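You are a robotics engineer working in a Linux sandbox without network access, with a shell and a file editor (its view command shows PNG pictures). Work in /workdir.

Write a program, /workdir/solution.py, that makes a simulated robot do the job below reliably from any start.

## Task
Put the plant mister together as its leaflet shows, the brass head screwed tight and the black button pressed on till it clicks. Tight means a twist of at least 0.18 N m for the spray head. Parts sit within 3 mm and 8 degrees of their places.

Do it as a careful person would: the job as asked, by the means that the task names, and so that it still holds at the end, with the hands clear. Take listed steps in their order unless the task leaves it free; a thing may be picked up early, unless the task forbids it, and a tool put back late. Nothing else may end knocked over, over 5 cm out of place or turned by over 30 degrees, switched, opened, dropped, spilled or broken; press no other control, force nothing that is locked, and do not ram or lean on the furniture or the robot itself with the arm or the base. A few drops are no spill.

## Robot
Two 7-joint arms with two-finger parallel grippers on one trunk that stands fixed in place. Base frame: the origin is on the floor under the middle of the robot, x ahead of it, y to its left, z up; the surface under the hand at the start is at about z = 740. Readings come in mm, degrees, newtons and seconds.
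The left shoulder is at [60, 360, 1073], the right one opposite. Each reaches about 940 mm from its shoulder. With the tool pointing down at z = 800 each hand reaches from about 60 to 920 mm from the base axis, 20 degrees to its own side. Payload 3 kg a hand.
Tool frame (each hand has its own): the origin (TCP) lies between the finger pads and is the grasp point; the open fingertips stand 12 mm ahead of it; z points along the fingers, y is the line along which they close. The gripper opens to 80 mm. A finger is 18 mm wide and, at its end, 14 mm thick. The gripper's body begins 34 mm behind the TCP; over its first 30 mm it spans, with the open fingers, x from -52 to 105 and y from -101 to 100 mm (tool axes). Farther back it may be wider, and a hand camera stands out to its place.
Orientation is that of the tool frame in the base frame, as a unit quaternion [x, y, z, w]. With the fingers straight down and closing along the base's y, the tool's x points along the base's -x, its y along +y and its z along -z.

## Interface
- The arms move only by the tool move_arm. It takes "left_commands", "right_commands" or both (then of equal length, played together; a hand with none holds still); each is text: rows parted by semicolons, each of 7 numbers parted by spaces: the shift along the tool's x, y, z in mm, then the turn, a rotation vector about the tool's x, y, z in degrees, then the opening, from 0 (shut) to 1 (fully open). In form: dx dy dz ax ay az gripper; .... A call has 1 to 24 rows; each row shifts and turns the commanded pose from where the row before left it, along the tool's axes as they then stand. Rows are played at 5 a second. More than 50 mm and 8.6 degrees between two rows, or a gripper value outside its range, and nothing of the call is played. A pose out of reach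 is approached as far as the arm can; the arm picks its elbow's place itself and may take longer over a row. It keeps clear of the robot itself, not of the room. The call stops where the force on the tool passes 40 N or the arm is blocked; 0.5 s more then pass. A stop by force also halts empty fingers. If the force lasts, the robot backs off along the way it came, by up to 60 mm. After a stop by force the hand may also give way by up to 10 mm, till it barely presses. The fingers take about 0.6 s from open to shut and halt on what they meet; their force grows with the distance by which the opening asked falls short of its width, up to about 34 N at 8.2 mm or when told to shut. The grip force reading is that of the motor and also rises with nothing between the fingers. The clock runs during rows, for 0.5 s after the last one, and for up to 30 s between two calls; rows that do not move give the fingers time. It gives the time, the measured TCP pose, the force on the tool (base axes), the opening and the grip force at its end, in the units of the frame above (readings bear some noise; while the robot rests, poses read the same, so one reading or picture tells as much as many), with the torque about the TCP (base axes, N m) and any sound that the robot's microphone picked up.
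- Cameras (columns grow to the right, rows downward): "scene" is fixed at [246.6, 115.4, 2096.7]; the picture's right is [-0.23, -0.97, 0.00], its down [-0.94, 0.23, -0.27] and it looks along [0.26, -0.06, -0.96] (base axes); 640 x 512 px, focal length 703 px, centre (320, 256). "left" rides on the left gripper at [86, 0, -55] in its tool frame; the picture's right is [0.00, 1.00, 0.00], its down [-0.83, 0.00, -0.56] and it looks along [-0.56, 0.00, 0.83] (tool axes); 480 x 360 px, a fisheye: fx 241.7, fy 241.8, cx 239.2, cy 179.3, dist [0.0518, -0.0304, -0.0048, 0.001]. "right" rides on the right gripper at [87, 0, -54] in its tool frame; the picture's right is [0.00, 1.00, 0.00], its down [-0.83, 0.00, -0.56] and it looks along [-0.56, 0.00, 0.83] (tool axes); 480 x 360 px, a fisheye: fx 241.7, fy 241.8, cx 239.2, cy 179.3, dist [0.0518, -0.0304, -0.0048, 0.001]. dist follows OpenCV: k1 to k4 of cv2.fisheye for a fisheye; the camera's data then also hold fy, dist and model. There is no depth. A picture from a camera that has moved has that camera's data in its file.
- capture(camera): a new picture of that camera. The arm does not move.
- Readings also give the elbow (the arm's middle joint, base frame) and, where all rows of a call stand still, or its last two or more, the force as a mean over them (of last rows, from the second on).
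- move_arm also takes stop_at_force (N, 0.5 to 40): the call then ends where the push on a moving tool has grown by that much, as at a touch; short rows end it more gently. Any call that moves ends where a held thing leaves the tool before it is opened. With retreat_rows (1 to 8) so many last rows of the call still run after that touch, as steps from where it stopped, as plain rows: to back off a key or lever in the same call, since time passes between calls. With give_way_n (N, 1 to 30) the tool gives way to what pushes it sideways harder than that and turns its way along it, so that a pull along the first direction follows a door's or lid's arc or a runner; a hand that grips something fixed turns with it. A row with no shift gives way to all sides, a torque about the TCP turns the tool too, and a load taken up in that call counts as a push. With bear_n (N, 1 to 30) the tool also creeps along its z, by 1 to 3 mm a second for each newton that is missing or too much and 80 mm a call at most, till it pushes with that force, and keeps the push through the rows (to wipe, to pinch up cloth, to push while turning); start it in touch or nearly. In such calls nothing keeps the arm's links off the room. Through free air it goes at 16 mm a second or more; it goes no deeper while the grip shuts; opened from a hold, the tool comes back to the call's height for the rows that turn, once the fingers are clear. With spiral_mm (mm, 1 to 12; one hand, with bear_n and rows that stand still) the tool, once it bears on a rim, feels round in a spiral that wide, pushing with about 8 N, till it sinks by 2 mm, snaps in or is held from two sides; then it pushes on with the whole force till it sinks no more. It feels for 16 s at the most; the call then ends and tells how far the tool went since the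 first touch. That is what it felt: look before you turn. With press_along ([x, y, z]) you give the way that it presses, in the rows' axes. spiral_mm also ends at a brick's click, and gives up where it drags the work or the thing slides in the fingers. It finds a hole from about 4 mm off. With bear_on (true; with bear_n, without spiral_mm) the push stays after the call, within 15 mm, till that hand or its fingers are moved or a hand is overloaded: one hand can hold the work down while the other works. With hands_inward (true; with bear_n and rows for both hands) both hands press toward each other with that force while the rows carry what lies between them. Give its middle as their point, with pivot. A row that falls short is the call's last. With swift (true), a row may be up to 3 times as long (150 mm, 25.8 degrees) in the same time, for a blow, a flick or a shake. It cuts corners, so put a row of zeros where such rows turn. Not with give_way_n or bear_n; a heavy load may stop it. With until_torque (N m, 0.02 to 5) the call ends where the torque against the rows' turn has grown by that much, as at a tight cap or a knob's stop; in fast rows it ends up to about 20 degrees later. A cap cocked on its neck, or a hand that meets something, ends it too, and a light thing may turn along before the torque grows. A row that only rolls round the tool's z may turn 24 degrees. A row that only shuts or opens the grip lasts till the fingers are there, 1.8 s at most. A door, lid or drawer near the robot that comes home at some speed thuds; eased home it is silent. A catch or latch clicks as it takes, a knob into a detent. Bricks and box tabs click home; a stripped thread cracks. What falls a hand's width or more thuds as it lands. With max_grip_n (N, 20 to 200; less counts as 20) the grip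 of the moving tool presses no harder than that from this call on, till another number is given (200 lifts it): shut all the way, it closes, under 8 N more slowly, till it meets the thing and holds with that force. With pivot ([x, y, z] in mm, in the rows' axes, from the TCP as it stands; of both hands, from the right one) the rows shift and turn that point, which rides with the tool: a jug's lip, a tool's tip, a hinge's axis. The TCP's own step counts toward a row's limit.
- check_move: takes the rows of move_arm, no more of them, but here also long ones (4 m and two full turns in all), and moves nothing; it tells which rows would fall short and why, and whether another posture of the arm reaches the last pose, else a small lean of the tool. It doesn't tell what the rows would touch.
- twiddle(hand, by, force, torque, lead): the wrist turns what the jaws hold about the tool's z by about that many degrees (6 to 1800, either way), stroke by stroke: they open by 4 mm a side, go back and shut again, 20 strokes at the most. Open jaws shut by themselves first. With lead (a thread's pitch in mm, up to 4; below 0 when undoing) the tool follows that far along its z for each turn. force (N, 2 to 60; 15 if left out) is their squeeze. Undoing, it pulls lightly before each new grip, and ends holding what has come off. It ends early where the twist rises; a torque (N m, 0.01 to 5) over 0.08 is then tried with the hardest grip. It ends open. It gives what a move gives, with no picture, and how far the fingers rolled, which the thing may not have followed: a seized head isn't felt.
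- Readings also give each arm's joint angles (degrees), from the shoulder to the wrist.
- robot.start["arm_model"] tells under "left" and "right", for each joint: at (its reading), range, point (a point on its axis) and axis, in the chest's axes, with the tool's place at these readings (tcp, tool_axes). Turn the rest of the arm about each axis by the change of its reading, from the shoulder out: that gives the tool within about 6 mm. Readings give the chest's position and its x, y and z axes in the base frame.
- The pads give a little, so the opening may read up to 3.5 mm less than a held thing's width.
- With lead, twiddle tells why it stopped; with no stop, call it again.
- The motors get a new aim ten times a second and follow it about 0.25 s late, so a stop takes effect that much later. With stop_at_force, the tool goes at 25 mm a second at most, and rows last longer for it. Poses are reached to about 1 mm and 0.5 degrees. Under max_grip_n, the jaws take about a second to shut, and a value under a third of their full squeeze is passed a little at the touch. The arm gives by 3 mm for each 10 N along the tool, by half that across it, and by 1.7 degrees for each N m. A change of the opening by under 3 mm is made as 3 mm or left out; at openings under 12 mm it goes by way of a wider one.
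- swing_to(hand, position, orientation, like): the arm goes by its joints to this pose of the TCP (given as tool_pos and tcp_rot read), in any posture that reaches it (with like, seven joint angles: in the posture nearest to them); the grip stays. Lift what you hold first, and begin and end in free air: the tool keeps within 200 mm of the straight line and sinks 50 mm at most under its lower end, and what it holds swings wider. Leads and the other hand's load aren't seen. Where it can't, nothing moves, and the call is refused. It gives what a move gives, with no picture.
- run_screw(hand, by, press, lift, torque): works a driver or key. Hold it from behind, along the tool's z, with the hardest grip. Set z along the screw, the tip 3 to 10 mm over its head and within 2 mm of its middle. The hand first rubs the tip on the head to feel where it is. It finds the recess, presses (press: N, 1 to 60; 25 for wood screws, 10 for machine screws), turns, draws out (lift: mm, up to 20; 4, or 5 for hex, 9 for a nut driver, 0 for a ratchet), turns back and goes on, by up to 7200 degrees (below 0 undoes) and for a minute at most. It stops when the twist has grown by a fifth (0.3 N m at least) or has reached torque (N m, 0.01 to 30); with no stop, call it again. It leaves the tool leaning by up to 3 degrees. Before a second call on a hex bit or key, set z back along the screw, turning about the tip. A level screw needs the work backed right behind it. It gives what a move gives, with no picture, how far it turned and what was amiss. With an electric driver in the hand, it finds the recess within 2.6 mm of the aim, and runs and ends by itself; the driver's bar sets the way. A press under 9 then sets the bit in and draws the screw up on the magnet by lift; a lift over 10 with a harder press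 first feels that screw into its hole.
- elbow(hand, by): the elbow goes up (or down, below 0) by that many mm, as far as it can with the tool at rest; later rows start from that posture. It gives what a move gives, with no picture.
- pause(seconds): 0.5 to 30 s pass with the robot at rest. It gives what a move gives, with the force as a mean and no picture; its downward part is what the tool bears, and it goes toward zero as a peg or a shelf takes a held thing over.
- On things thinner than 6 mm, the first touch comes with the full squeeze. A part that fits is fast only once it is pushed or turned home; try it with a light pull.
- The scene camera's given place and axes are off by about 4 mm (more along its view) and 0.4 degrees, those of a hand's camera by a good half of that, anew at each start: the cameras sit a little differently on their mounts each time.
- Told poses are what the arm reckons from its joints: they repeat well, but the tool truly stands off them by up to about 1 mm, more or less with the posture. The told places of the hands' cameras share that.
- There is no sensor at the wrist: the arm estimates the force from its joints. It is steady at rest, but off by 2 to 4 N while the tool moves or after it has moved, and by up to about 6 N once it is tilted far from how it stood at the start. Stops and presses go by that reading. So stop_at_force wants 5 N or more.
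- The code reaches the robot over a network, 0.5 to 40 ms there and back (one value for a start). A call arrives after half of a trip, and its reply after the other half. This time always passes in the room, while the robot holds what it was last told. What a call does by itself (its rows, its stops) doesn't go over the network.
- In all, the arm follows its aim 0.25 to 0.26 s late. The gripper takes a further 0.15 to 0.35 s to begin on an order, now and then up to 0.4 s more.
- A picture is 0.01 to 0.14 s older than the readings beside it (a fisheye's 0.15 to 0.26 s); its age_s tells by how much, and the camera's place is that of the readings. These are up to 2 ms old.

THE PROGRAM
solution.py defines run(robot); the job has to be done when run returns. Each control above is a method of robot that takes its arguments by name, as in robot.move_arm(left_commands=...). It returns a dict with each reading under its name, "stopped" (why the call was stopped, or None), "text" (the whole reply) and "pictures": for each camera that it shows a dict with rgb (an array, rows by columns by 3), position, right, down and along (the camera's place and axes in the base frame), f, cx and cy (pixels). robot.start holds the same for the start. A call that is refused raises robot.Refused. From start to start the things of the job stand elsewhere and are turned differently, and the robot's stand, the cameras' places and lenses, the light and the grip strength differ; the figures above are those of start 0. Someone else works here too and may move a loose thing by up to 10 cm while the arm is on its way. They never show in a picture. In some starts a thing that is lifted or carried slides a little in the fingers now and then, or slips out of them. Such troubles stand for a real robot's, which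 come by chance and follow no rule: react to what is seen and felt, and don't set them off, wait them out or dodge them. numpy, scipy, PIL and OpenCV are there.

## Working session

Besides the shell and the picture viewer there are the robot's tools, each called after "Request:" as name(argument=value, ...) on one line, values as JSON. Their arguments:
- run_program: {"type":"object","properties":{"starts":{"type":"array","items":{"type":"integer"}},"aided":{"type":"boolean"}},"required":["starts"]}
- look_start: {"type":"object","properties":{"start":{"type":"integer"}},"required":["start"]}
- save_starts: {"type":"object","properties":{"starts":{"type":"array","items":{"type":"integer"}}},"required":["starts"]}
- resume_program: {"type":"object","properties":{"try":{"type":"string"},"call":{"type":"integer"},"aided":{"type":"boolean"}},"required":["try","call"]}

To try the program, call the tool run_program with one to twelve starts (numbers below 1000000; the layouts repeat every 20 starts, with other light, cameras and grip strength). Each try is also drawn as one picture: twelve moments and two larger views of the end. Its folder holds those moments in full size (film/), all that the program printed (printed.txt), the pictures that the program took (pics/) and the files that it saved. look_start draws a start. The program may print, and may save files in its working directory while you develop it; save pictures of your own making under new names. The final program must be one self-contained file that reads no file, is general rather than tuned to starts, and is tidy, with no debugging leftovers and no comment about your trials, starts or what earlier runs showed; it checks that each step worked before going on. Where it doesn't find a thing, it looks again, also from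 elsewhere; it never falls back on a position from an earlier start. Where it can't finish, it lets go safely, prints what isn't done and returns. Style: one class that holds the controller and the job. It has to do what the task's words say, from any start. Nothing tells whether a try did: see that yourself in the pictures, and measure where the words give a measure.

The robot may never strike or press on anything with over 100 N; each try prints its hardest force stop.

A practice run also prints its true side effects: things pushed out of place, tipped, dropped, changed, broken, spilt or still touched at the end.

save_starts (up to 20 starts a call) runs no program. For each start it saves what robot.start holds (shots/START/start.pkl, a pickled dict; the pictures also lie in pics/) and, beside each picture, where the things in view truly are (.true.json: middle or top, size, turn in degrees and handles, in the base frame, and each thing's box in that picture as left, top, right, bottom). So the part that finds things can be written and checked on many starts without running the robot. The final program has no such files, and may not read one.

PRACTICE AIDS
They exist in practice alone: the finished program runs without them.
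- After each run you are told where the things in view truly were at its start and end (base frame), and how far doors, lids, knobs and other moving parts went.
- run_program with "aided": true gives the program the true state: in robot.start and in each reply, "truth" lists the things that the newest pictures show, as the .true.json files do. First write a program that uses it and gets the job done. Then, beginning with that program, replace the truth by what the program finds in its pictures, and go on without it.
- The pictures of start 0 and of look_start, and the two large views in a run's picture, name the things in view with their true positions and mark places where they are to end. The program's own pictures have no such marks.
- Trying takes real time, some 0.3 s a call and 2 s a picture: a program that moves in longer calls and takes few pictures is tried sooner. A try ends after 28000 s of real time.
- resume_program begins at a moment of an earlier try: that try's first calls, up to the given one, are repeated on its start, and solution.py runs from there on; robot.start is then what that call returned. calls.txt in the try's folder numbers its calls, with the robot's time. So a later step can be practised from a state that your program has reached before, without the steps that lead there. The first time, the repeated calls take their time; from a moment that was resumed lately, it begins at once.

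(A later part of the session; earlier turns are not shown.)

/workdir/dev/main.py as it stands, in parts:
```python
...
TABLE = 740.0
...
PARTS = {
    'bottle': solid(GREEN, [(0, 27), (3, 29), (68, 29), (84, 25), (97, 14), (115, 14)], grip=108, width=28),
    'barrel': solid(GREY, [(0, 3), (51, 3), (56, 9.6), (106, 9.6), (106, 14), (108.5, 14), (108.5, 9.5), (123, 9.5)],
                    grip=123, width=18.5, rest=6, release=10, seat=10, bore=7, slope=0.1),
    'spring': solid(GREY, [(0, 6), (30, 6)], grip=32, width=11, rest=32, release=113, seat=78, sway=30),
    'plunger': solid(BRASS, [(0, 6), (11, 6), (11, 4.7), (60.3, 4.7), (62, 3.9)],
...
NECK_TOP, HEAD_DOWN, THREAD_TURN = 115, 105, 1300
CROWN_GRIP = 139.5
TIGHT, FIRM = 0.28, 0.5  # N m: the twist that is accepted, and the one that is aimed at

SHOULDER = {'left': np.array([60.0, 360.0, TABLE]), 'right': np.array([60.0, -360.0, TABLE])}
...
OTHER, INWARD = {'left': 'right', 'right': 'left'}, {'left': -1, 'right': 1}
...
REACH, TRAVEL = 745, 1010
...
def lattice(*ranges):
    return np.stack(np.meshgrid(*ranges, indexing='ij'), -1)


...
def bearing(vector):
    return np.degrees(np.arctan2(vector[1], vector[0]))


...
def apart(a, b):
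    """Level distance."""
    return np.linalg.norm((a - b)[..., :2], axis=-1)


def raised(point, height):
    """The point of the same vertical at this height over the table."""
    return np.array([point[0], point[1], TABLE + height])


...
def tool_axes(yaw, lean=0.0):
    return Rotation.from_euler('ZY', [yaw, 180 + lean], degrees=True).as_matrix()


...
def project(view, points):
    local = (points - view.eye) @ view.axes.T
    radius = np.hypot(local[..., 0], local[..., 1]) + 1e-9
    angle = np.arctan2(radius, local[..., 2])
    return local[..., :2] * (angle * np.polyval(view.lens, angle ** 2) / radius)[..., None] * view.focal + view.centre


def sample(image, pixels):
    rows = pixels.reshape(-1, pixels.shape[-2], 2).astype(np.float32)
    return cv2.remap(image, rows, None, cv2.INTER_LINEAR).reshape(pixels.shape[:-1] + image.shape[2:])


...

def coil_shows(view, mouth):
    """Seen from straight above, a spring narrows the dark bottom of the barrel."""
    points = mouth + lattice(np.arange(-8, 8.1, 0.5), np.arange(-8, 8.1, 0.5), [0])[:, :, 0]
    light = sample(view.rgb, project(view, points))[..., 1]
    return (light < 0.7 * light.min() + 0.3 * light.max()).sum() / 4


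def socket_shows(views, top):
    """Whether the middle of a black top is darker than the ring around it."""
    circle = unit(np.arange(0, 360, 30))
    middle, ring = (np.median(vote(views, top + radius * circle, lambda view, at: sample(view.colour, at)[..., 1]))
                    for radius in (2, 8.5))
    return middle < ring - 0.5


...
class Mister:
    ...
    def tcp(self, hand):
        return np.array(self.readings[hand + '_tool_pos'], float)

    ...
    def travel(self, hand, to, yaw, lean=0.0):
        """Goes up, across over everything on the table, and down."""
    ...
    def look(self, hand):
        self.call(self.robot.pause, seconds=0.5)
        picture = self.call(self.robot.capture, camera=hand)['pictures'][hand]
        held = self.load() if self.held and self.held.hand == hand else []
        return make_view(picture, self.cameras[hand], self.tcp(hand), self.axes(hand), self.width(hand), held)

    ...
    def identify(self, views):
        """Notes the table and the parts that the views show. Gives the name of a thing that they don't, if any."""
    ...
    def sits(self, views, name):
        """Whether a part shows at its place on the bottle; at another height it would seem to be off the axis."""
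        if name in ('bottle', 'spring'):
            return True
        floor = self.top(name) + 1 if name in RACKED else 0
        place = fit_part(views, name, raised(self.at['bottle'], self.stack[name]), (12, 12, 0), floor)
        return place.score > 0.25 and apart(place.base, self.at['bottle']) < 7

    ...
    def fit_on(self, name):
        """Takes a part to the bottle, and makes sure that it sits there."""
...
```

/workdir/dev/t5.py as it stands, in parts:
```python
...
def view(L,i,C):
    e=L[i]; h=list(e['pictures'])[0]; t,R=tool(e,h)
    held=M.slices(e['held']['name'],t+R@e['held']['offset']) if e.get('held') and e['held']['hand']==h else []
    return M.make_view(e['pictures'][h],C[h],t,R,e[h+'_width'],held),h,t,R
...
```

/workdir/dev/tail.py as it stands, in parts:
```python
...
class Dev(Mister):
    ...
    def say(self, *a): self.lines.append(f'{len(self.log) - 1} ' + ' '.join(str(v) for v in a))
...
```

```bash
cd /workdir; sed -n 420,800p dev/main.py
```

```text
    def call(self, control, **arguments):
        try:
            reply = control(**arguments)
        except self.robot.Refused as refusal:
            raise RuntimeError(f'a move was refused: {refusal}') from refusal
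        self.readings.update(reply)
        return reply

    def tcp(self, hand):
        return np.array(self.readings[hand + '_tool_pos'], float)

    def axes(self, hand):
        return Rotation.from_quat(self.readings[hand + '_tcp_rot']).as_matrix()

    def width(self, hand):
        return self.readings[hand + '_width']

    def angles(self, hand):
        """The yaw, unwound to follow the wrist, and the lean."""
        axes = self.axes(hand)
        yaw = self.yaw[hand] + wrap(bearing(axes[:, 1]) - 90 - self.yaw[hand])
        return np.array([yaw, 90 + np.degrees(np.arctan2(axes[2, 2], axes[2, 0]))])

    def play(self, hand, rows, **options):
        text = '; '.join(' '.join(f'{value:.3f}' for value in [*row, self.opening[hand]]) for row in rows)
        reply = self.call(self.robot.move_arm, **{hand + '_commands': text}, **options)
        self.yaw[hand] = self.angles(hand)[0]
        return reply

    def glide(self, hand, to, yaw=None, lean=None, step=40, **options):
        """Goes straight toward a pose and gives the last reply, also where it was stopped."""
        start, axes, first = self.tcp(hand), self.axes(hand), self.angles(hand)
        last = np.array([first[0] if yaw is None else yaw, first[1] if lean is None else lean])
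        count = int(max(np.linalg.norm(to - start) / step, np.linalg.norm(last - first) / 8)) + 1
        rows = []
        for angles in np.linspace(first, last, count + 1)[1:]:
            turn = Rotation.from_matrix(axes.T @ tool_axes(*angles))
            rows.append([*(axes.T @ (to - start) / count), *turn.as_rotvec(degrees=True)])
            axes = tool_axes(*angles)
        for index in range(0, count, 20):
            reply = self.play(hand, rows[index:index + 20], **options)
            if reply['stopped']:
                break
        return reply

    def move(self, hand, to, yaw=None, lean=None, within=2.0, **options):
        """Goes straight to a pose, and makes up for what it fell short."""
        for _ in range(2):
            stopped = self.glide(hand, to, yaw, lean, **options)['stopped']
            if stopped:
                raise RuntimeError(f'the {hand} hand was stopped: {stopped}')
            miss = np.linalg.norm(self.tcp(hand) - to)
            if miss < within:
                return
        if miss > 4:
            raise RuntimeError(f'the {hand} hand fell {miss:.0f} mm short')

    def roll(self, hand, by):
        """Turns the hand clockwise about its own axis, in calls that keep the yaw unambiguous."""
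        calls = int(abs(by) / 170) + 1
        rows = int(abs(by) / calls / 15) + 1
        for _ in range(calls):
            stopped = self.play(hand, [[0, 0, 0, 0, 0, by / calls / rows]] * rows)['stopped']
            if stopped:
                raise RuntimeError(f'the {hand} hand was stopped: {stopped}')

    def jaws(self, hand, width):
        self.opening[hand] = min(width / 80, 1.0)
        return self.play(hand, [STILL])[hand + '_width']

    def travel(self, hand, to, yaw, lean=0.0):
        """Goes up, across over everything on the table, and down."""
        if self.tcp(hand)[2] < TRAVEL - 5:
            self.move(hand, raised(self.tcp(hand), TRAVEL - TABLE))
        if self.angles(hand)[1] > 50:
            self.move(hand, self.tcp(hand), lean=0)
        self.move(hand, raised(to, max(to[2], TRAVEL) - TABLE), yaw, lean)
        if to[2] < TRAVEL:
            self.move(hand, to, yaw, lean)

    def park(self, hand):
        if np.linalg.norm(self.tcp(hand) - PARK[hand]) > 10:
            self.travel(hand, PARK[hand], 0.0)

    def make_room(self, hand):
        self.park(OTHER[hand])

    def swing(self, hand, to, yaw, lean, posture):
        orientation = Rotation.from_matrix(tool_axes(yaw, lean)).as_quat()
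        self.call(self.robot.swing_to, hand=hand, position=to.tolist(), orientation=orientation.tolist(), like=posture)
        self.yaw[hand] = yaw

    # Looking

    def look(self, hand):
        self.call(self.robot.pause, seconds=0.5)
        picture = self.call(self.robot.capture, camera=hand)['pictures'][hand]
        held = self.load() if self.held and self.held.hand == hand else []
        return make_view(picture, self.cameras[hand], self.tcp(hand), self.axes(hand), self.width(hand), held)

    def load(self):
        """The pieces of the held part."""
        axes = self.axes(self.held.hand)
        return slices(self.held.name, self.tcp(self.held.hand) + axes @ self.held.offset, axes @ self.held.axis)

    def pieces(self, name):
        """A part as it rests; the bottle with all that shows on it."""
        base, axis = self.at[name], self.up[name]
        if name != 'bottle':
            return slices(name, base, axis)
        cover = self.stack['head'] + PARTS['head'].length if 'head' in self.stack else NECK_TOP
        return [(points, tint) for part, height in self.stack.items()
                for points, tint in slices(part, base + height * axis, axis, bore='head' not in self.stack)
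                if part not in RACKED or points[-1, 2] > base[2] + cover]

    def slot(self, name):
        along = (RACKED.index(name) - 1) * RACK_PITCH
        return raised(self.rack.centre + along * unit(self.rack.yaw), PARTS[name].rest)

    def on_rack(self, points):
        along, across = ((points - self.rack.centre) @ unit(self.rack.yaw + turn) for turn in (0, 90))
        return (abs(along) < RACK_SIZE[0] / 2 + 2) & (abs(across) < RACK_SIZE[1] / 2 + 2)

    def floor(self, name):
        """The height below which the rack hides a part."""
        return RACK_RIM if 3 < self.at[name][2] - TABLE < RACK_TOP - 2 and tilt(self.up[name]) < 45 else 0

    def track(self, views, name, shift=15):
        """Corrects the place of a part, and the nozzle's direction with it. False where it is not there any more."""
        place = fit(views, self.pieces(name), self.at[name], (shift, shift, 0), self.floor(name))
        if place.score < 0.3:
            return False
        self.at[name] = place.base
        if name == ('bottle' if 'head' in self.stack else 'head'):
            brass = [piece for piece in self.pieces(name) if piece[1] == BRASS]
            base = place.base + self.stack.get('head', 0) * UP
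            self.nozzle = find_nozzle(views, base, self.up[name], brass, self.nozzle)
        return True

    def survey(self):
        """Finds all parts from above, from other places if need be."""
        views = []
        for near, far, side in ((560, 610, 170), (480, 660, 260), (640, 520, 90)):
            for hand, sign in (('left', 1), ('right', -1)):
                self.make_room(hand)
                for x, y, yaw in ((far, side, -10), (near, 20, 10)):
                    self.travel(hand, np.array([x, sign * y, 1040.0]), sign * yaw, 10)
                    view = self.look(hand)
                    view.before = self.first_tints.get((hand, x))
                    self.first_tints.setdefault((hand, x), view.tints)
                    views.append(view)
            missing = self.identify(views)
            if not missing:
                return
        raise RuntimeError(f'the {missing} is nowhere to be seen')

    def identify(self, views):
        """Notes the table and the parts that the views show. Gives the name of a thing that they don't, if any."""
        self.table = chart(views)
        region = (ndimage.uniform_filter(self.table.wood, 31) > 0.35) & (self.table.leaflet < 20)
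        if 'barrel' not in self.stack:
            self.find_rack(views, region)
        if self.rack is None or not self.find(views, 'bottle', region):
            return 'bottle' if self.rack else 'rack'
        newest = list(self.stack)[-1]
        if not self.sits(views, newest):
            del self.stack[newest]
        self.at = {name: base for name, base in self.at.items() if name == 'bottle' or name not in self.stack}
        for name in PARTS:
            if name not in self.stack and not (self.held and self.held.name == name or self.find(views, name, region)):
                return name
        self.track(views, 'bottle' if 'head' in self.stack else 'head', 3)
        if self.clutter is None:
            self.clutter = self.table.copper & ~np.any([apart(GRID, base) < 120 for base in self.at.values()], 0)
        return None

    def find(self, views, name, region):
        """Notes the likeliest pose of a part, if the views show it."""
        part = PARTS[name]
        if name in self.handled:
            known = [piece for other in self.at if other != name for piece in self.pieces(other)]
            views = [masked(view, known) for view in views]
        places = self.as_laid_out(views, name, region)
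        if name in self.handled:
            places += self.as_fallen(views, name, region)
        if not places:
            return False
        best = max(places, key=lambda place: place.score + 0.04 * (tilt(place.axis) < 0.1)
                   - apart(place.base, self.at.get(name, place.base)) / 1500)
        base, axis = best.base, best.axis if tilt(best.axis) > 4 else UP
        if name == 'button' and name in self.handled and abs(axis[2]) > 0.9:
            middle = base + part.length / 2 * axis
            axis = -UP if socket_shows(views, middle + part.length / 2 * UP) else UP
            base = middle - part.length / 2 * axis
        if name in RACKED and name not in self.handled:
            self.rack.centre += base - self.slot(name)
        self.at[name], self.up[name] = base, axis
        return True

    def as_laid_out(self, views, name, region):
        """The places where a part seems to stand as it was laid out: in the rack, or on the table."""
        enough = {'barrel': 0.2, 'button': 0.7}.get(name, 0.4)
        if name not in RACKED:
            places = search(views, name, region)
        else:
            places = [fit_part(views, name, self.slot(name), (8, 8, 0), RACK_RIM)]
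            if places[0].score < enough and name not in self.handled:
                places = search(views, name, region, PARTS[name].rest, floor=RACK_RIM)
        return [place for place in places if place.score >= enough]

    def as_fallen(self, views, name, region):
        """The places where a part seems to lean in its slot, to stand or lie on the table or the rack, or to be
        propped up."""
        part, places = PARTS[name], []
        region = region & ~np.any([apart(GRID, spot) < 20 for spot in self.mistaken] or [False], 0)
        if part.sway:
            places += [fit_part(views, name, self.slot(name), (6, 6, 0), RACK_RIM, UP, (part.sway, part.sway, 0))]
        places += search(views, name, region, 0, (UP, -UP)) + search(changes(views), name, region, 0, fan(part.slope))
        for axes in ((UP, -UP), fan(part.slope)):
            places += search(views, name, region & self.on_rack(GRID), RACK_TOP, axes)
        if part.length > 50 and all(place.score < 0.55 for place in places):
            for slope in (0.55, -0.55):
                places += search(changes(views), name, region, 0, fan(slope))
        return [place for place in places if place.score >= 0.38]

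    def find_rack(self, views, region):
        """The rack is where a barrel, a spring and a plunger stand in a row."""
        best = 1.1
        for barrel, plunger in product(*(search(views, name, region, PARTS[name].rest, floor=RACK_RIM)
                                         for name in ('barrel', 'plunger'))):
            if abs(apart(barrel.base, plunger.base) - 2 * RACK_PITCH) < 12:
                middle = raised((barrel.base + plunger.base) / 2, PARTS['spring'].rest)
                spring = fit_part(views, 'spring', middle, (6, 6, 0), RACK_RIM)
                if barrel.score + spring.score + plunger.score > best:
                    best = barrel.score + spring.score + plunger.score
                    self.rack = SimpleNamespace(centre=spring.base, yaw=bearing(plunger.base - barrel.base))

    def examine(self, hand, name):
        """Looks at a part from close by and from three sides, to tell how it rests."""
        points, clearance, views = corners(self.pieces(name)), self.obstacles(), []
        middle = points.mean(0)
        self.make_room(hand)
        self.opening[hand] = 1.0
        for yaw in bearing(middle - SHOULDER[hand]) + np.array([-80, 0, 80]):
            height = headroom(clearance, hand_points(middle * [1, 1, 0], yaw, 0, 80), points[:, 2].max() + 55)
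            self.travel(hand, raised(middle, height - TABLE), yaw)
            views.append(self.look(hand))
        if not self.find(views, name, apart(GRID, middle) < 40):
            self.mistaken.append(middle)
            raise RuntimeError(f'the {name} is not where it seemed to be')
        if name == 'head':
            self.track(views, name, 2)

    def sits(self, views, name):
        """Whether a part shows at its place on the bottle; at another height it would seem to be off the axis."""
        if name in ('bottle', 'spring'):
            return True
        floor = self.top(name) + 1 if name in RACKED else 0
        place = fit_part(views, name, raised(self.at['bottle'], self.stack[name]), (12, 12, 0), floor)
        return place.score > 0.25 and apart(place.base, self.at['bottle']) < 7

    def top(self, but=None):
        """The height of the assembly."""
        return max(height + PARTS[name].length for name, height in self.stack.items() if name != but)

    # Planning

    def obstacles(self, *without):
        """Gives a function that tells the clearance of points from everything on the table but these things."""
        tops = np.maximum(self.table.leaflet, 160.0 * self.clutter)
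        tops[self.on_rack(GRID)] = 0 if 'rack' in without else RACK_TOP
        for name in set(self.at) - set(without):
            pieces = [points for points, _ in self.pieces(name)]
            if name == 'head':
                nozzle = self.at[name] + NOZZLE_HEIGHT * self.up[name] + 4 * UP
                pieces += [nozzle + np.outer([d, d + 4], unit(self.nozzle)) for d in np.arange(20, NOZZLE_REACH - 4, 4)]
            for points in pieces:
                inside = apart(GRID, points.mean(0)) < apart(points, points.mean(0)).max() + 2
                tops[inside] = np.maximum(tops[inside], points[:, 2].max() - TABLE)
        rows, columns, levels = np.nonzero(tops[..., None] > np.arange(0, 270, CELL))
        tree = cKDTree(GRID[rows, columns] + (levels[:, None] + 1) * CELL * UP)
        return lambda points: min(tree.query(points, distance_upper_bound=30)[0].min(), 30)

    def choose_hand(self, *places):
        return min(SHOULDER, key=lambda hand: max(apart(place, SHOULDER[hand]) for place in places))

    def standing_grips(self, name, heading):
        """The grips on a part that stands on one end. The head's nozzle passes between the fingers or points at one;
        where the head is upside down, it has to pass between the fingers of the hand that takes it over."""
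        part, upright = PARTS[name], self.up[name][2] > 0
        for yaw in heading + np.arange(-100, 101, 4.0):
            skew = abs(wrap(self.nozzle - yaw + (0 if upright else 90), 180)) if name == 'head' else 0
            extra = NOZZLE_REACH - part.width / 2 if skew >= 88 and upright else 0
            if skew <= (40 if upright else 30) or extra:
                yield SimpleNamespace(yaw=yaw, lean=0, upright=0 if upright else None, width=part.width + extra, gap=26,
                                      shift=upright * part.grip * UP + extra / 2 * unit(self.nozzle),
                                      cost=(abs(yaw - heading / 2) + skew) / 20)

    def toppled_grips(self, name, support):
        """The grips on a part that leans or lies: across it, or on its two ends, with the hand straight or leaning."""
        part, axis = PARTS[name], self.up[name]
        ways = [(180, 0, part.grip, tilt(axis))] if tilt(axis) < 100 else []
        if tilt(axis) < 45:
            ways += [(0, 0, part.grip, -tilt(axis))]
        else:
            for lean in (0, -25, 25, 45):
                ways += [(turn, lean, level, None) for turn in (0, 180) for level in (6, part.length / 2, part.grip)]
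                ways += [(turn, lean, part.length / 2, None) for turn in (90, 270) if part.length < 66]
        for turn, lean, level, upright in ways:
            shift = level * axis
            fingertip = hand_points(0, 0, lean, 0)[:, 2].min()
            shift[2] = max(shift[2], support + 1 - fingertip - self.at[name][2])
            width = part.length if turn % 180 else 2 * np.interp(level, *part.profile.T) - 0.5
            yield SimpleNamespace(yaw=bearing(axis) + turn, lean=lean, upright=upright, width=width, gap=16,
                                  shift=shift, cost=4 * (upright is None) + (abs(lean) + turn % 180 - shift[2]) / 30)

    def choose_grip(self, hand, name):
        """The grip with the most room for the hand. Its `upright` is the lean that then holds the part upright."""
        heading, support = bearing(self.at[name] - SHOULDER[hand]), corners(self.pieces(name))[:, 2].min()
        clearance = self.obstacles(name, *['rack'] * int(support > TABLE + RACK_TOP - 3))
        standing = abs(self.up[name][2]) > 0.999
        grips = []
        for grip in self.standing_grips(name, heading) if standing else self.toppled_grips(name, support):
            tcp = self.at[name] + grip.shift
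            grip.yaw, grip.opening = unwind(hand, tcp, grip.yaw, grip.lean), min(grip.width + grip.gap, 80)
            if grip.yaw is not None:
                grip.room = clearance(hand_points(tcp, grip.yaw, grip.lean, grip.opening))
                grips.append(grip)
        if not grips:
            raise RuntimeError(f'the {name} is out of reach')
        return max(grips, key=lambda grip: min(grip.room, 22 if standing else 10) - grip.cost)

    def choose_hold(self, base, clearance):
        """The heading from which the left hand has the most room to hold a bottle from the side, and that room."""
        options = []
        for offset in range(-50, -19, 5):
            heading = bearing(base - SHOULDER['left']) + offset
            room = min(clearance(hand_points(raised(base, HOLD_HEIGHT) - back * unit(heading), heading, HOLD_LEAN, 80))
                       for back in (7, 30, 55))
            options.append((min(room, 25) - abs(offset + 30) / 20, heading, room))
        return max(options)[1:]

    def workable(self, base, clearance, margin):
        """Whether both hands reach a bottle here, with room to turn the head and to hold the bottle."""
        if not all(470 < apart(base, shoulder) < REACH - margin for shoulder in SHOULDER.values()):
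            return False
        ring = raised(base, CROWN_GRIP + 35) + 110 * unit(np.arange(0, 360, 10))
        return min(clearance(ring), self.choose_hold(base, clearance)[1]) > 12 + margin / 2

    def free_spots(self, name):
        """Places on the bare table, the best first: away from other things, and near the part."""
        bare = ndimage.minimum_filter(ndimage.uniform_filter(self.table.wood, 15), 15) > 0.5
        bare |= apart(GRID, self.at[name]) < 60
        spots = GRID[::5, ::5][bare[::5, ::5]]
        spots = spots[(abs(spots[:, 0] - 600) <= 80) & (abs(spots[:, 1]) < 200)]
        others = [base for other, base in self.at.items() if other != name]
        others += [self.rack.centre + d * unit(self.rack.yaw) for d in (-65, 0, 65)]
        gaps = np.min([apart(spots, other) for other in others], 0)
        order = np.argsort(apart(spots, self.at[name]) / 5 - np.minimum(gaps, 140))
        return spots[order][gaps[order] > 85]

    def spot_for(self, hand, name, turn=0, lean=0):
        """A free place where a hand can put a part down, turned by so much from its heading, and take it up again."""
        clearance = self.obstacles(name)
        for spot in self.free_spots(name):
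            tcp, heading = spot + 15 * UP, bearing(spot - SHOULDER[hand])
            yaw = unwind(hand, tcp, heading + turn, lean)
            if yaw is not None and apart(spot, SHOULDER[hand]) < REACH and min(
                    clearance(hand_points(tcp, *angles, 60)) for angles in ((heading, 0), (yaw, lean))) > 25:
                return spot, yaw
        raise RuntimeError(f'there is no room to put the {name} down')

    # Handling

    def reach_for(self, hand, name):
        """Hovers over a part until two looks agree on its place. Gives the grip to take it with."""
        for _ in range(6):
            if name in self.handled:
                self.examine(hand, name)
            self.make_room(hand)
```

```bash
cd /workdir; sed -n 800,1160p dev/main.py
```

```text
            self.make_room(hand)
            grip, nozzle = self.choose_grip(hand, name), self.nozzle
            self.opening[hand] = grip.opening / 80
            self.travel(hand, raised(self.at[name] + grip.shift, TRAVEL - TABLE), grip.yaw, grip.lean)
            close = (self.at[name] + grip.shift)[2] - TABLE + 45
            for height in [close] if name in self.handled else [TRAVEL - TABLE, close]:
                expected = self.at[name]
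                self.move(hand, raised(expected + grip.shift, height), grip.yaw, grip.lean, **caution(grip.room))
                if not self.track([self.look(hand)], name):
                    self.survey()
                    break
                if apart(self.at[name], expected) > 8 or abs(wrap(self.nozzle - nozzle)) > 8:
                    break
            else:
                return grip
        raise RuntimeError(f'the {name} does not stay in one place')

    def pick(self, hand, name):
        grip = self.reach_for(hand, name)
        tcp = self.at[name] + grip.shift
        self.move(hand, tcp + 20 * UP, grip.yaw, grip.lean, within=0.8, **caution(grip.room))
        self.handled.add(name)
        self.move(hand, tcp, grip.yaw, grip.lean, step=10, stop_at_force=15)
        self.shut_on(hand, name, grip, self.at[name], self.up[name])

    def shut_on(self, hand, name, grip, base, axis):
        """Shuts the fingers on a part, which centres it between them, and notes how they hold it."""
        width = self.jaws(hand, 0)
        if abs(width - grip.width) > 4:
            self.jaws(hand, grip.width + 16)
            raise RuntimeError(f'the fingers shut to {width:.0f} mm on the {name}')
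        into_tool = self.axes(hand).T
        offset = into_tool @ (base + grip.shift - self.tcp(hand)) * [1, 0, 1] - into_tool @ grip.shift
        self.held = SimpleNamespace(name=name, hand=hand, grip=grip, width=width, offset=offset, axis=into_tool @ axis)

    def holding(self):
        return self.held is not None and abs(self.width(self.held.hand) - self.held.width) < 5

    def grip_for(self, base, yaw, lean):
        """Where the TCP has to be for the held part to be at this base."""
        return base - tool_axes(yaw, lean) @ self.held.offset

    def carry(self, goal, yaw):
        """Takes the held part through the air at its grip's lean, no higher than the things on the way need."""
        hand, lean = self.held.hand, self.held.grip.lean
        start = self.tcp(hand)
        load = (corners(self.load())[::7] - start) @ self.axes(hand)
        swept = [[x, y, 0] + points for x, y, turn in np.linspace([*start[:2], self.yaw[hand]], [*goal[:2], yaw], 16)
                 for points in (hand_points(0, turn, lean, self.width(hand)), load @ tool_axes(turn, lean).T)]
        height = headroom(self.obstacles(self.held.name), np.vstack(swept), max(start[2], goal[2]))
        self.move(hand, raised(start, height - TABLE), step=25)
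        self.move(hand, raised(goal, height - TABLE), yaw, lean, step=25)
        if height > goal[2]:
            self.move(hand, goal, yaw, lean, step=25)

    def let_go(self, rise):
        hand = self.held.hand
        self.jaws(hand, self.width(hand) + 20)
        self.held = None
        self.move(hand, self.tcp(hand) + rise * UP, within=15)

    def set_down(self, base, yaw, lean):
        name, hand = self.held.name, self.held.hand
        self.at[name], self.up[name] = base, tool_axes(yaw, lean) @ self.held.axis
        tcp = self.grip_for(base, yaw, lean)
        above = tcp + (25 + self.floor(name)) * UP
        self.carry(above, yaw)
        self.move(hand, above, yaw, lean)
        self.glide(hand, tcp - UP, yaw, lean, step=5, stop_at_force=8)
        self.let_go(45)

    def upright_pose(self, base):
        """The yaw and lean at which the hand holds its part upright over this place."""
        hand, lean = self.held.hand, self.held.grip.upright
        heading = bearing(base - SHOULDER[hand])
        return heading + 105 * INWARD[hand] if abs(lean) > 15 else heading / 2, lean

    def lay_out(self):
        """Lays the held part on a free place, its top toward the shoulder, where a better grip fits."""
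        name, hand, grip = self.held.name, self.held.hand, self.held.grip
        spot, yaw = self.spot_for(hand, name, grip.yaw + 180 - bearing(self.up[name]), grip.lean)
        height = self.at[name][2] - corners(self.pieces(name))[:, 2].min()
        axis = tool_axes(yaw, grip.lean) @ self.held.axis
        self.set_down(raised(spot - 0.75 * PARTS[name].length * axis, height), yaw, grip.lean)

    def turn_over(self):
        """The hand points up with its part; the other one takes it from above, fingers across, and stands it."""
        name, giver, taker = self.held.name, self.held.hand, OTHER[self.held.hand]
        spot, heading = self.spot_for(taker, name)
        yaw = bearing(HANDOVER - SHOULDER[giver]) + 80 * INWARD[giver]
        grip = SimpleNamespace(yaw=heading, lean=0, upright=0, width=PARTS[name].width, shift=PARTS[name].grip * UP)
        self.travel(giver, HANDOVER, yaw)
        self.move(giver, HANDOVER, yaw, 180, within=1)
        base = self.tcp(giver) + self.axes(giver) @ self.held.offset
        self.opening[taker] = (grip.width + 26) / 80
        self.travel(taker, base + 120 * UP, yaw - 90 * INWARD[giver])
        try:
            self.move(taker, base + grip.shift + 25 * UP, within=0.8, step=25)
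            self.move(taker, base + grip.shift, step=10, stop_at_force=15)
            self.shut_on(taker, name, grip, base, UP)
            self.at[name], self.up[name] = spot, UP
            self.jaws(giver, grip.width + 26)
        finally:
            self.move(taker, base + 120 * UP, within=15, step=25)
            self.park(taker)
            self.park(giver)
        self.set_down(spot, heading, 0)

    def take(self, name):
        """Picks a part up so that the hand can hold it upright; where it rests badly, it is first put down better."""
        for _ in range(4):
            self.pick(self.choose_hand(self.at[name], self.at['bottle']), name)
            if self.held.grip.upright is not None:
                return
            if tilt(self.up[name]) > 175:
                self.turn_over()
            else:
                self.lay_out()
        raise RuntimeError(f'the {name} does not come to rest where the hand can take it')

    # The job

    def stand_bottle(self):
        """Moves the bottle where it can't be worked on as it rests."""
        clearance = self.obstacles('bottle', *RACKED, 'head')
        if tilt(self.up['bottle']) < 4 and self.workable(self.at['bottle'], clearance, 0):
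            return
        spot = next((spot for spot in self.free_spots('bottle') if self.workable(spot, clearance, 15)), None)
        if spot is None:
            raise RuntimeError('there is no room to work on the bottle')
        self.take('bottle')
        hand = self.held.hand
        self.set_down(spot, *self.upright_pose(spot))
        self.up['bottle'] = UP
        self.move(hand, self.tcp(hand), lean=0)
        if not self.track([self.look(hand)], 'bottle'):
            raise RuntimeError('the bottle does not stand where it was put')

    def aim(self):
        """Brings the held part over the bottle, and gives the hand's yaw and lean for lowering it."""
        hand, height = self.held.hand, self.top() + 22 + PARTS[self.held.name].profile[0, 1]
        for _ in range(5):
            expected = self.at['bottle']
            yaw, lean = self.upright_pose(expected)
            self.carry(self.grip_for(raised(expected, height), yaw, lean), yaw)
            view = self.look(hand)
            if not self.track([view], 'bottle'):
                self.survey()
                self.make_room(hand)
            elif apart(self.at['bottle'], expected) < 6:
                pump = [piece for piece in self.pieces('bottle') if piece[1] != GREEN]
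                if pump:  # its outline is more exact than that of the clear wall
                    self.at['bottle'] = fit([view], pump, self.at['bottle'], (4, 4, 0), NECK_TOP + 1).base
                return yaw, lean
        raise RuntimeError('the bottle does not stay in one place')

    def lower(self, yaw, lean):
        """Lowers the held part onto the assembly; where it meets a rim, it tries again a little beside that."""
        hand, name = self.held.hand, self.held.name
        release, entry = PARTS[name].release, self.top()
        for x, y in ((0, 0), (1.8, 0), (-1.8, 0), (0, 1.5), (0, -1.5), (3.5, 0), (-3.5, 0), (5, 0), (-5, 0)):
            foot = self.grip_for(self.at['bottle'] + tool_axes(yaw) @ [x, y, 0], yaw, lean)
            self.move(hand, foot + (entry + 10) * UP, yaw, lean, within=0.6)
            reply = self.glide(hand, foot + release * UP, yaw, lean, step=5, stop_at_force=10)
            if not self.holding():
                raise RuntimeError(f'the {name} slipped out')
            height = self.tcp(hand)[2] - foot[2]
            if name == 'button':
                if not clicked(reply):
                    reply = self.play(hand, [STILL] * 8, bear_n=20, press_along=(-self.axes(hand)[2]).tolist())
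                if clicked(reply):
                    return
            elif height < release + 10:
                return
            self.move(hand, self.tcp(hand) + (entry + 10 - height) * UP, within=15)
        raise RuntimeError(f'the {name} does not go on')

    def fit_on(self, name):
        """Takes a part to the bottle, and makes sure that it sits there."""
        if name in self.stack:
            return
        if name == 'barrel':
            self.stand_bottle()
            self.handled.discard('bottle')
        self.take(name)
        part, hand, gripped = PARTS[name], self.held.hand, self.held.grip.yaw
        self.lower(*self.aim())
        self.stack[name] = part.seat
        del self.at[name]
        self.let_go(self.top() + 35 - part.release - part.grip)
        self.move(hand, self.tcp(hand), lean=0)
        if name == 'head':
            self.nozzle += self.yaw[hand] - gripped
        if not self.sits([self.look(hand)], name):
            raise RuntimeError(f'the {name} does not seem to sit on the bottle')

    def over_head(self, yaw):
        """Hovers with the right hand over the assembly until it is seen to be right below."""
        self.opening['right'] = 0.75
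        for _ in range(4):
            expected = self.at['bottle']
            if apart(self.tcp('right'), expected) > 30:
                self.travel('right', raised(expected, 190), yaw)
            elif abs(self.yaw['right'] - yaw) > 30:
                self.roll('right', self.yaw['right'] - yaw)
            self.move('right', raised(expected, 190), yaw, 0)
            if not self.track([self.look('right')], 'bottle'):
                raise RuntimeError('the bottle is not under the hand')
            if apart(self.at['bottle'], expected) < 12:
                return
        raise RuntimeError('the bottle does not stay in one place')

    def grip_head(self, yaw, press):
        """Grips the head with the palm on the plunger, then goes deeper by `press` for the arm to bear down."""
        self.move('right', raised(self.at['bottle'], CROWN_GRIP), yaw, 0, step=15)
        self.play('right', [STILL] * 4, bear_n=6)
        width = self.jaws('right', 0)
        if not 25 < width < 39:
            raise RuntimeError(f'the fingers shut to {width:.0f} mm on the head')
        self.play('right', [[0, 0, press, 0, 0, 0]])

    def leave_head(self):
        self.jaws('right', 60)
        self.move('right', self.tcp('right') + 55 * UP, within=15)

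    def run_down(self, goal):
        """Turns the head, pressed down, past the end of its thread until the nozzle points toward `goal`."""
        self.make_room('right')
        for _ in range(16):
            heading = bearing(self.at['bottle'] - SHOULDER['right'])
            expected = self.nozzle
            yaw = heading + 100 + wrap(expected - heading - 100, 180)
            self.over_head(yaw)
            lag = wrap(self.nozzle - expected)
            self.turned -= lag
            left = max(THREAD_TURN - self.turned, 0)
            left += (self.nozzle - left - goal + 15) % 360 - 15
            if left < 15 and self.turned > THREAD_TURN - 15:
                return
            if abs(wrap(lag, 180)) > 20:
                continue
            self.grip_head(yaw, 2)
            self.roll('right', min(left, 180, yaw - heading + 105))
            self.turned += yaw - self.yaw['right']
            self.nozzle -= yaw - self.yaw['right']
            self.stack['head'] = np.interp(self.turned, (0, THREAD_TURN), (PARTS['head'].seat, HEAD_DOWN))
            self.leave_head()
        raise RuntimeError('the head does not follow the hand')

    def hold_bottle(self, heading):
        """Grips the bottle from the side with the left hand, its wrist turned over. Gives the head's height."""
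        self.make_room('left')
        self.park('left')
        self.opening['left'] = 1.0
        base, forward = self.at['bottle'], unit(heading)
        outward = unit(bearing(base - SHOULDER['left']))
        stage = raised(SHOULDER['left'] + max(apart(base, SHOULDER['left']) - 30, 580) * outward, 350)
        self.swing('left', stage, heading, HOLD_LEAN, HOLD_POSTURE)
        self.hold = SimpleNamespace(stage=stage, back=raised(base, HOLD_HEIGHT) - 55 * forward)
        self.move('left', self.hold.back + 140 * UP, heading, HOLD_LEAN)
        self.move('left', self.hold.back + 30 * UP, heading, HOLD_LEAN, step=20)
        view = self.look('left')
        seen = fit([view], self.pieces('bottle'), base, (8, 8, 3))
        if seen.score < 0.3 or apart(seen.base, base) > 8:
            raise RuntimeError('the bottle is not in front of the hand')
        self.move('left', self.hold.back, heading, HOLD_LEAN, step=15)
        self.move('left', raised(base, HOLD_HEIGHT) - 7 * forward, heading, HOLD_LEAN, step=15)
        width = self.jaws('left', 0)
        if abs(width - 56) > 5:
            raise RuntimeError(f'the fingers shut to {width:.0f} mm on the bottle')
        return (fit_part([view], 'head', seen.base + HEAD_DOWN * UP, (1, 1, 10)).base - seen.base)[2]

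    def release_bottle(self):
        self.jaws('left', 80)
        if self.tcp('left')[2] < self.hold.back[2] + 130:
            self.move('left', raised(self.hold.back, self.tcp('left')[2] - TABLE), step=15)
            self.move('left', self.hold.back + 140 * UP)
        self.move('left', self.hold.stage)
        self.swing('left', PARK['left'], 0.0, 0.0, PARK_POSTURE)
        self.hold = None

    def torque(self, *rows):
        """Plays rows with the right hand. Gives the twist between the hands, as the mean of their readings."""
        reply = self.play('right', rows)
        if reply['stopped']:
            raise RuntimeError(f'the right hand was stopped: {reply["stopped"]}')
        return (reply['right_moment'][2] - reply['left_moment'][2]) / 2

    def twist(self):
        """Turns the head on the held bottle, and gives the highest torque that the hands felt.

        Where the pads slip, a finger comes to push the nozzle; the palm on the plunger keeps the head centred.
        """
        heading = bearing(self.at['bottle'] - SHOULDER['right'])
        self.over_head(heading + 60 + wrap(self.nozzle + 138 - heading - 60))
        yaw = self.yaw['right'] + wrap(self.nozzle + 138 - self.yaw['right'])
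        slack = np.mean([self.torque(STILL) for _ in range(3)])
        self.grip_head(yaw, 6)
        felt = twist = 0.0
        for _ in range(13):
            before, felt = felt, self.torque([0, 0, 0, 0, 0, 3], STILL, STILL) - slack
            twist = max(twist, (before + felt) / 2)
            if twist > FIRM:
                break
        self.nozzle -= min(yaw - self.yaw['right'], 8 if twist > TIGHT else 36)
        self.leave_head()
        return twist

    def screw(self):
        heading, _ = self.choose_hold(self.at['bottle'], self.obstacles('bottle'))
        self.run_down(heading + 55)
        height = self.hold_bottle(heading)
        twist = self.twist()
        self.park('right')
        self.release_bottle()
        if twist < TIGHT or height > HEAD_DOWN + 3.5:
            self.turned = THREAD_TURN - 180
            raise RuntimeError(f'the head is {height - HEAD_DOWN:.0f} mm over its seat and took {twist:.2f} N m')

    def clear_hands(self):
        """Lets go of everything, where it is safe, and takes the hands away."""
        if self.holding():
            self.set_down(self.at[self.held.name], self.held.grip.yaw, self.held.grip.lean)
        self.held = None
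        for hand in ('right', 'left'):
            if hand == 'left' and self.hold:
                self.release_bottle()
            self.jaws(hand, max(self.width(hand) + 10, 30) if self.tcp(hand)[2] < TRAVEL - 5 else 80)
            self.park(hand)

    def attempt(self, step, *arguments):
        for tries_left in range(4, -1, -1):
            try:
                return step(*arguments)
            except RuntimeError as trouble:
                if not tries_left:
                    raise
                print(f'Trying again: {trouble}.')
                self.clear_hands()
                self.survey()

    def run(self):
        steps = [(f'the {name} put in', self.fit_on, name) for name in RACKED]
        steps += [('the head put on', self.fit_on, 'head'), ('the head screwed tight', self.screw),
                  ('the button clicked on', self.fit_on, 'button')]
        try:
            self.survey()
            while steps:
                self.attempt(*steps[0][1:])
                steps.pop(0)
            print('The mister is put together.')
        except RuntimeError as trouble:
            print(f'Stopped: {trouble}. Not done: {", ".join(step[0] for step in steps)}.')
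        try:
            self.clear_hands()
        except RuntimeError as trouble:
            print(f'The hands are not clear: {trouble}.')


def run(robot):
    Mister(robot).run()
```

```bash
cd /workdir; cat dev/tail.py; cat mkdrop.sh mkres.sh mkdev.sh; ls dev; cat dev/drop*.py 2>/dev/null | head -80
```

```text
import pickle, traceback, copy
NAMES = dict(bottle='mister bottle', barrel='pump barrel', spring='pump spring', plunger='pump plunger', head='spray head', button='thumb button', holder='pump parts holder')
np.set_printoptions(precision=1, suppress=True, linewidth=200)

class Dev(Mister):
    def __init__(self, robot):
        self.log = []; self.truth = {}; self.lines = []
        super().__init__(robot)
        self.note(robot.start, 'start')
    def note(self, rep, kind):
        tr = {k: t for t in rep.get('truth') or [] for k, v in NAMES.items() if t['name'] == v}
        self.truth.update(tr)
        tag = '/'.join(f.name for f in traceback.extract_stack() if f.filename.endswith('solution.py') and f.name not in ('run', 'note', 'call', 'attempt', 'play', '<module>'))
        self.log.append(dict(n=len(self.log), kind=kind, tag=tag, truth=tr, stopped=rep.get('stopped'), heard=rep.get('heard'), text=rep.get('text'), pictures=rep.get('pictures'),
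                             state={k: copy.copy(v) for k, v in vars(self).items() if k not in ('robot', 'log', 'truth', 'lines', 'readings')},
                             held=self.held and dict(vars(self.held)), stack=dict(self.stack), at=dict(self.at), nozzle=self.nozzle, turned=self.turned,
                             **{k: v for k, v in self.readings.items() if k.startswith(('left_', 'right_', 'time'))}))
    def call(self, control, **a):
        rep = super().call(control, **a)
        self.note(rep, 'capture' if 'camera' in a else 'pause' if 'seconds' in a else 'swing' if 'like' in a else 'move')
        return rep
    def say(self, *a): self.lines.append(f'{len(self.log) - 1} ' + ' '.join(str(v) for v in a))
    def true(self, name):
        t = self.truth[name]; p = np.array([*t['centre'][:2], t['foot_top_z'][0]], float)
        return p - 11 * unit(t['yaw'] + 180) if name == 'head' else p
    def identify(self, views):
        m = super().identify(views)
        if self.truth: self.say('survey', m, {k: round(float(apart(v, self.true(k)))) for k, v in self.at.items() if k in self.truth}, 'nozzle', wrap(self.nozzle - self.truth['head']['yaw'] - 180))
        return m
    def find(self, views, name, region):
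        r = super().find(views, name, region)
        if self.truth and name in self.handled:
            t = self.truth[name]; c = np.array(t['centre']) - (11 * unit(t['yaw'] + 180) if name == 'head' and t['tilt'] < 90 else 0)
            self.say('find', name, len(views), r, 'tilt', round(tilt(self.up[name])), 'true', t['tilt'], 'err', self.at[name] + PARTS[name].length / 2 * self.up[name] - c, 'at', c.round())
        return r
    def choose_grip(self, hand, name):
        g = super().choose_grip(hand, name)
        if name in self.handled: self.say('grip', hand, name, 'yaw', round(g.yaw), 'lean', g.lean, 'upright', g.upright and round(g.upright), 'w', round(g.width), 'room', round(g.room))
        return g
    def pick(self, hand, name):
        super().pick(hand, name)
        if self.truth: self.say('pick', hand, name, 'w', self.width(hand), 'inhand err', self.held.offset - self.axes(hand).T @ (self.true(name) - self.tcp(hand)))
    def lower(self, yaw, lean):
        target = self.at['bottle']; n = len(self.log); name, hand = self.held.name, self.held.hand
        if self.truth: self.say('aim', name, 'err', (tool_axes(yaw).T @ (target - self.true('bottle')))[:2], 'inhand err', self.held.offset - self.axes(hand).T @ (self.true(name) - self.tcp(hand)))
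        super().lower(yaw, lean)
        self.say('lowered', name, 'calls', len(self.log) - n, 'stops', sum(bool(e['stopped']) for e in self.log[n:]))
    def sits(self, views, name):
        r = super().sits(views, name)
        if self.truth and name not in ('bottle', 'spring'):
            q = fit_part(views, name, raised(self.at['bottle'], self.stack[name]), (12, 12, 0), self.top(name) + 1 if name in RACKED else 0); base, score = q.base, q.score
            self.say('sits', name, r, round(score, 2), round(apart(base, self.at['bottle']), 1), 'true', self.true(name)[2] - TABLE, self.truth[name]['tilt'])
        return r
    def over_head(self, yaw):
        e = self.nozzle
        super().over_head(yaw)
        if self.truth: self.say('over', round(self.turned), 'lag', round(wrap(self.nozzle - e)), 'nozzle err', round(wrap(self.nozzle - self.truth['head']['yaw'] - 180)), 'xy', self.axes('right').T @ (self.at['bottle'] - self.true('bottle')), 'h', self.true('head')[2] - TABLE, 'rel', (self.truth['head']['yaw'] - self.truth['bottle']['yaw']) % 360)
    def hold_bottle(self, heading):
        h = super().hold_bottle(heading); self.say('hold', round(heading), 'height', round(h, 1), 'w', self.width('left')); return h
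    def twist(self):
        n = len(self.log); r = super().twist()
        if self.truth:
            rel = [(e['truth']['head']['yaw'] - e['truth']['bottle']['yaw']) % 360 for e in self.log[n:] if 'head' in e['truth'] and 'bottle' in e['truth']]
            self.say('twist', round(r, 2), 'calls', len(self.log) - n, 'head went', wrap(rel[0] - rel[-1]), 'grip', max(e['right_gripper_force'] for e in self.log[n:]), 'h', self.true('head')[2] - TABLE)
        return r
    def verdict(self):
        if not self.truth: return
        b = self.true('bottle')
        self.say('END', {k: (round(apart(self.true(k), b), 1), self.true(k)[2] - TABLE, self.truth[k]['tilt']) for k in PARTS})

def run(robot):
    job = Dev(robot)
    try:
        job.run()
        job.verdict()
    finally:
        pickle.dump(job.log, open('log.pkl', 'wb'))
        open('dev.txt', 'w').write('\n'.join(job.lines) + '\n')
#!/bin/sh
cat /workdir/dev/main.py /workdir/dev/tail.py /workdir/dev/drop.py > /workdir/solution.py
echo "SEED, HEIGHT, SIDE, LEAN, PEEK = 0, (50, 110), (5, 25), (0, 0), False; $1" >> /workdir/solution.py
#!/bin/sh
cat /workdir/dev/main.py /workdir/dev/tail.py > /workdir/solution.py
cat >> /workdir/solution.py <<F

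def run(robot):
    job = Dev.__new__(Dev); e = pickle.load(open('/workdir/runs/$1/log.pkl', 'rb'))[$2]
    vars(job).update(e['state']); job.robot = robot; job.log = []; job.lines = []; job.truth = dict(e['truth'])
    job.readings = {k: v for k, v in e.items() if k.startswith(('left_', 'right_'))}; job.readings.update(robot.start)
    for h in SHOULDER: job.yaw[h] = job.angles(h)[0]
    job.note(robot.start, 'start')
    try:
        exec('''$3''', globals(), dict(job=job))
    finally:
        pickle.dump(job.log, open('log.pkl', 'wb'))
        open('dev.txt', 'w').write('\n'.join(job.lines) + '\n')
F
#!/bin/sh
cat /workdir/dev/main.py /workdir/dev/tail.py > /workdir/solution.py
base.py
calib0.py
calib1.py
calib2.py
cam.py
col.py
data.py
drop.py
gal.py
kin.py
lg.py
main.py
main_026.py
main_028.py
mont.py
pics.py
prep.py
see.py
summ.py
t1.py
t10.py
t11.py
t12.py
t13.py
t14.py
t15.py
t16.py
t17.py
t18.py
t19.py
t2.py
t20.py
t21.py
t3.py
t4.py
t5.py
t6.py
t7.py
t8.py
t9.py
tail.py
v1.py


class Drop(Dev):
    def __init__(self, robot):
        super().__init__(robot)
        self.rng = np.random.default_rng(int(self.tcp('left').sum() * 10) + SEED); self.todo = set(DROPS)
    def carry(self, goal, yaw):
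        name, hand = self.held.name, self.held.hand
        if name in self.todo:
            self.todo.remove(name); h = self.rng.uniform(*HEIGHT)
            self.move(hand, self.tcp(hand) + h * UP, step=25)
            self.move(hand, self.tcp(hand) + self.rng.uniform(*SIDE) * unit(bearing(goal - self.tcp(hand)) + self.rng.uniform(-60, 60)), lean=self.rng.uniform(*LEAN))
            self.jaws(hand, self.width(hand) + 25); self.call(self.robot.pause, seconds=2); self.held = None
            raise RuntimeError(f'{name} dropped')
        super().carry(goal, yaw)
    def screw(self): pass
    def fit_on(self, name):
        super().fit_on(name)
        if PEEK and name in ('barrel', 'spring'):
            hand = min(SHOULDER, key=lambda h: apart(self.tcp(h), self.at['bottle']))
            for z, d in ((270, 87), (215, 70)):
                self.move(hand, raised(self.tcp(hand), max(z, self.tcp(hand)[2] - TABLE)))
                self.move(hand, raised(self.at['bottle'], z) + d * unit(self.yaw[hand]), None, 0); self.peek(hand)
    def peek(self, hand): self.look(hand)

def run(robot):
    job = Drop(robot)
    try:
        job.run()
        job.verdict()
    finally:
        pickle.dump(job.log, open('log.pkl', 'wb'))
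        open('dev.txt', 'w').write('\n'.join(job.lines) + '\n')
```

```bash
cd /workdir; python3 - <<'E'
import re
s = open('dev/main.py').read()
old = s[s.index('def coil_shows'):s.index('def socket_shows')]
new = '''def dark_area(view, mouth):
    """How much of the barrel's mouth is dark, in square mm. Seen from straight above, a spring in it halves that."""
    points = mouth + lattice(np.arange(-8, 8.1, 0.5), np.arange(-8, 8.1, 0.5), [0])[:, :, 0]
    light = sample(view.rgb, project(view, points))[..., 1]
    return (light < 0.7 * light.min() + 0.3 * light.max()).sum() / 4


'''
s = s.replace(old, new)
s = s.replace('''            missing = self.identify(views)
            if not missing:
''', '''            missing = self.identify(views)
            if missing == 'spring' and 'barrel' in self.stack and self.check_spring(hand):
                missing = self.identify(views)
            if not missing:
''')
s = s.replace('''    def top(self, but=None):
''', '''    def check_spring(self, hand):
        """Looks straight down the barrel, from several sides if need be, and notes whether the spring is in it."""
        self.stack.pop('spring', None)
        mouth = raised(self.at['bottle'], self.top())
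        for turn in (80, 120, -80):
            yaw = bearing(mouth - SHOULDER[hand]) + turn * INWARD[hand]
            self.travel(hand, raised(mouth - tool_axes(yaw) @ self.cameras[hand].mount, TRAVEL - TABLE), yaw)
            if dark_area(self.look(hand), mouth) < EMPTY_BORE:
                self.stack['spring'] = PARTS['spring'].seat
                return True
        return False

    def top(self, but=None):
''')
s = s.replace('''        if not self.sits([self.look(hand)], name):
            raise RuntimeError(f'the {name} does not seem to sit on the bottle')''', '''        if not (self.check_spring(hand) if name == 'spring' else self.sits([self.look(hand)], name)):
            raise RuntimeError(f'the {name} does not seem to sit on the bottle')''')
s = s.replace('''CROWN_GRIP = 139.5
''', '''CROWN_GRIP = 139.5
EMPTY_BORE = 68  # square mm: the least dark area that an empty barrel shows from above
''')
s = s.replace('''        return [place for place in places if place.score >= 0.38]
''', '''        return [place for place in places if place.score >= (0.28 if views[0].before else 0.35)]
''')
open('dev/main.py', 'w').write(s)

t = open('dev/tail.py').read()
t = t.replace('''    def verdict(self):
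''', '''    def fit_on(self, name):
        super().fit_on(name)
        if name == 'barrel' and EMPTY_PEEK:
            hand = min(SHOULDER, key=lambda h: apart(self.tcp(h), self.at['bottle']))
            mouth = raised(self.at['bottle'], self.top()); yaw = bearing(mouth - SHOULDER[hand]) + 80 * INWARD[hand]
            self.travel(hand, raised(mouth - tool_axes(yaw) @ self.cameras[hand].mount, TRAVEL - TABLE), yaw)
            self.say('area empty', dark_area(self.look(hand), mouth))
    def check_spring(self, hand):
        AREAS.clear(); r = super().check_spring(hand); self.say('area spring', r, AREAS); return r
    def verdict(self):
''')
t = t.replace('''class Dev(Mister):''', '''EMPTY_PEEK = True; AREAS = []; _dark = dark_area
def dark_area(view, mouth):
    AREAS.append(float(_dark(view, mouth))); return AREAS[-1]

class Dev(Mister):''')
open('dev/tail.py', 'w').write(t)
d = open('dev/drop.py').read()
d = d[:d.index('    def fit_on')] + d[d.index('\ndef run'):]
open('dev/drop.py', 'w').write(d)
E
./mkdev.sh; python3 -c "import ast;ast.parse(open('solution.py').read())"; awk 'length>120' dev/main.py
```

```text
(no output)
```

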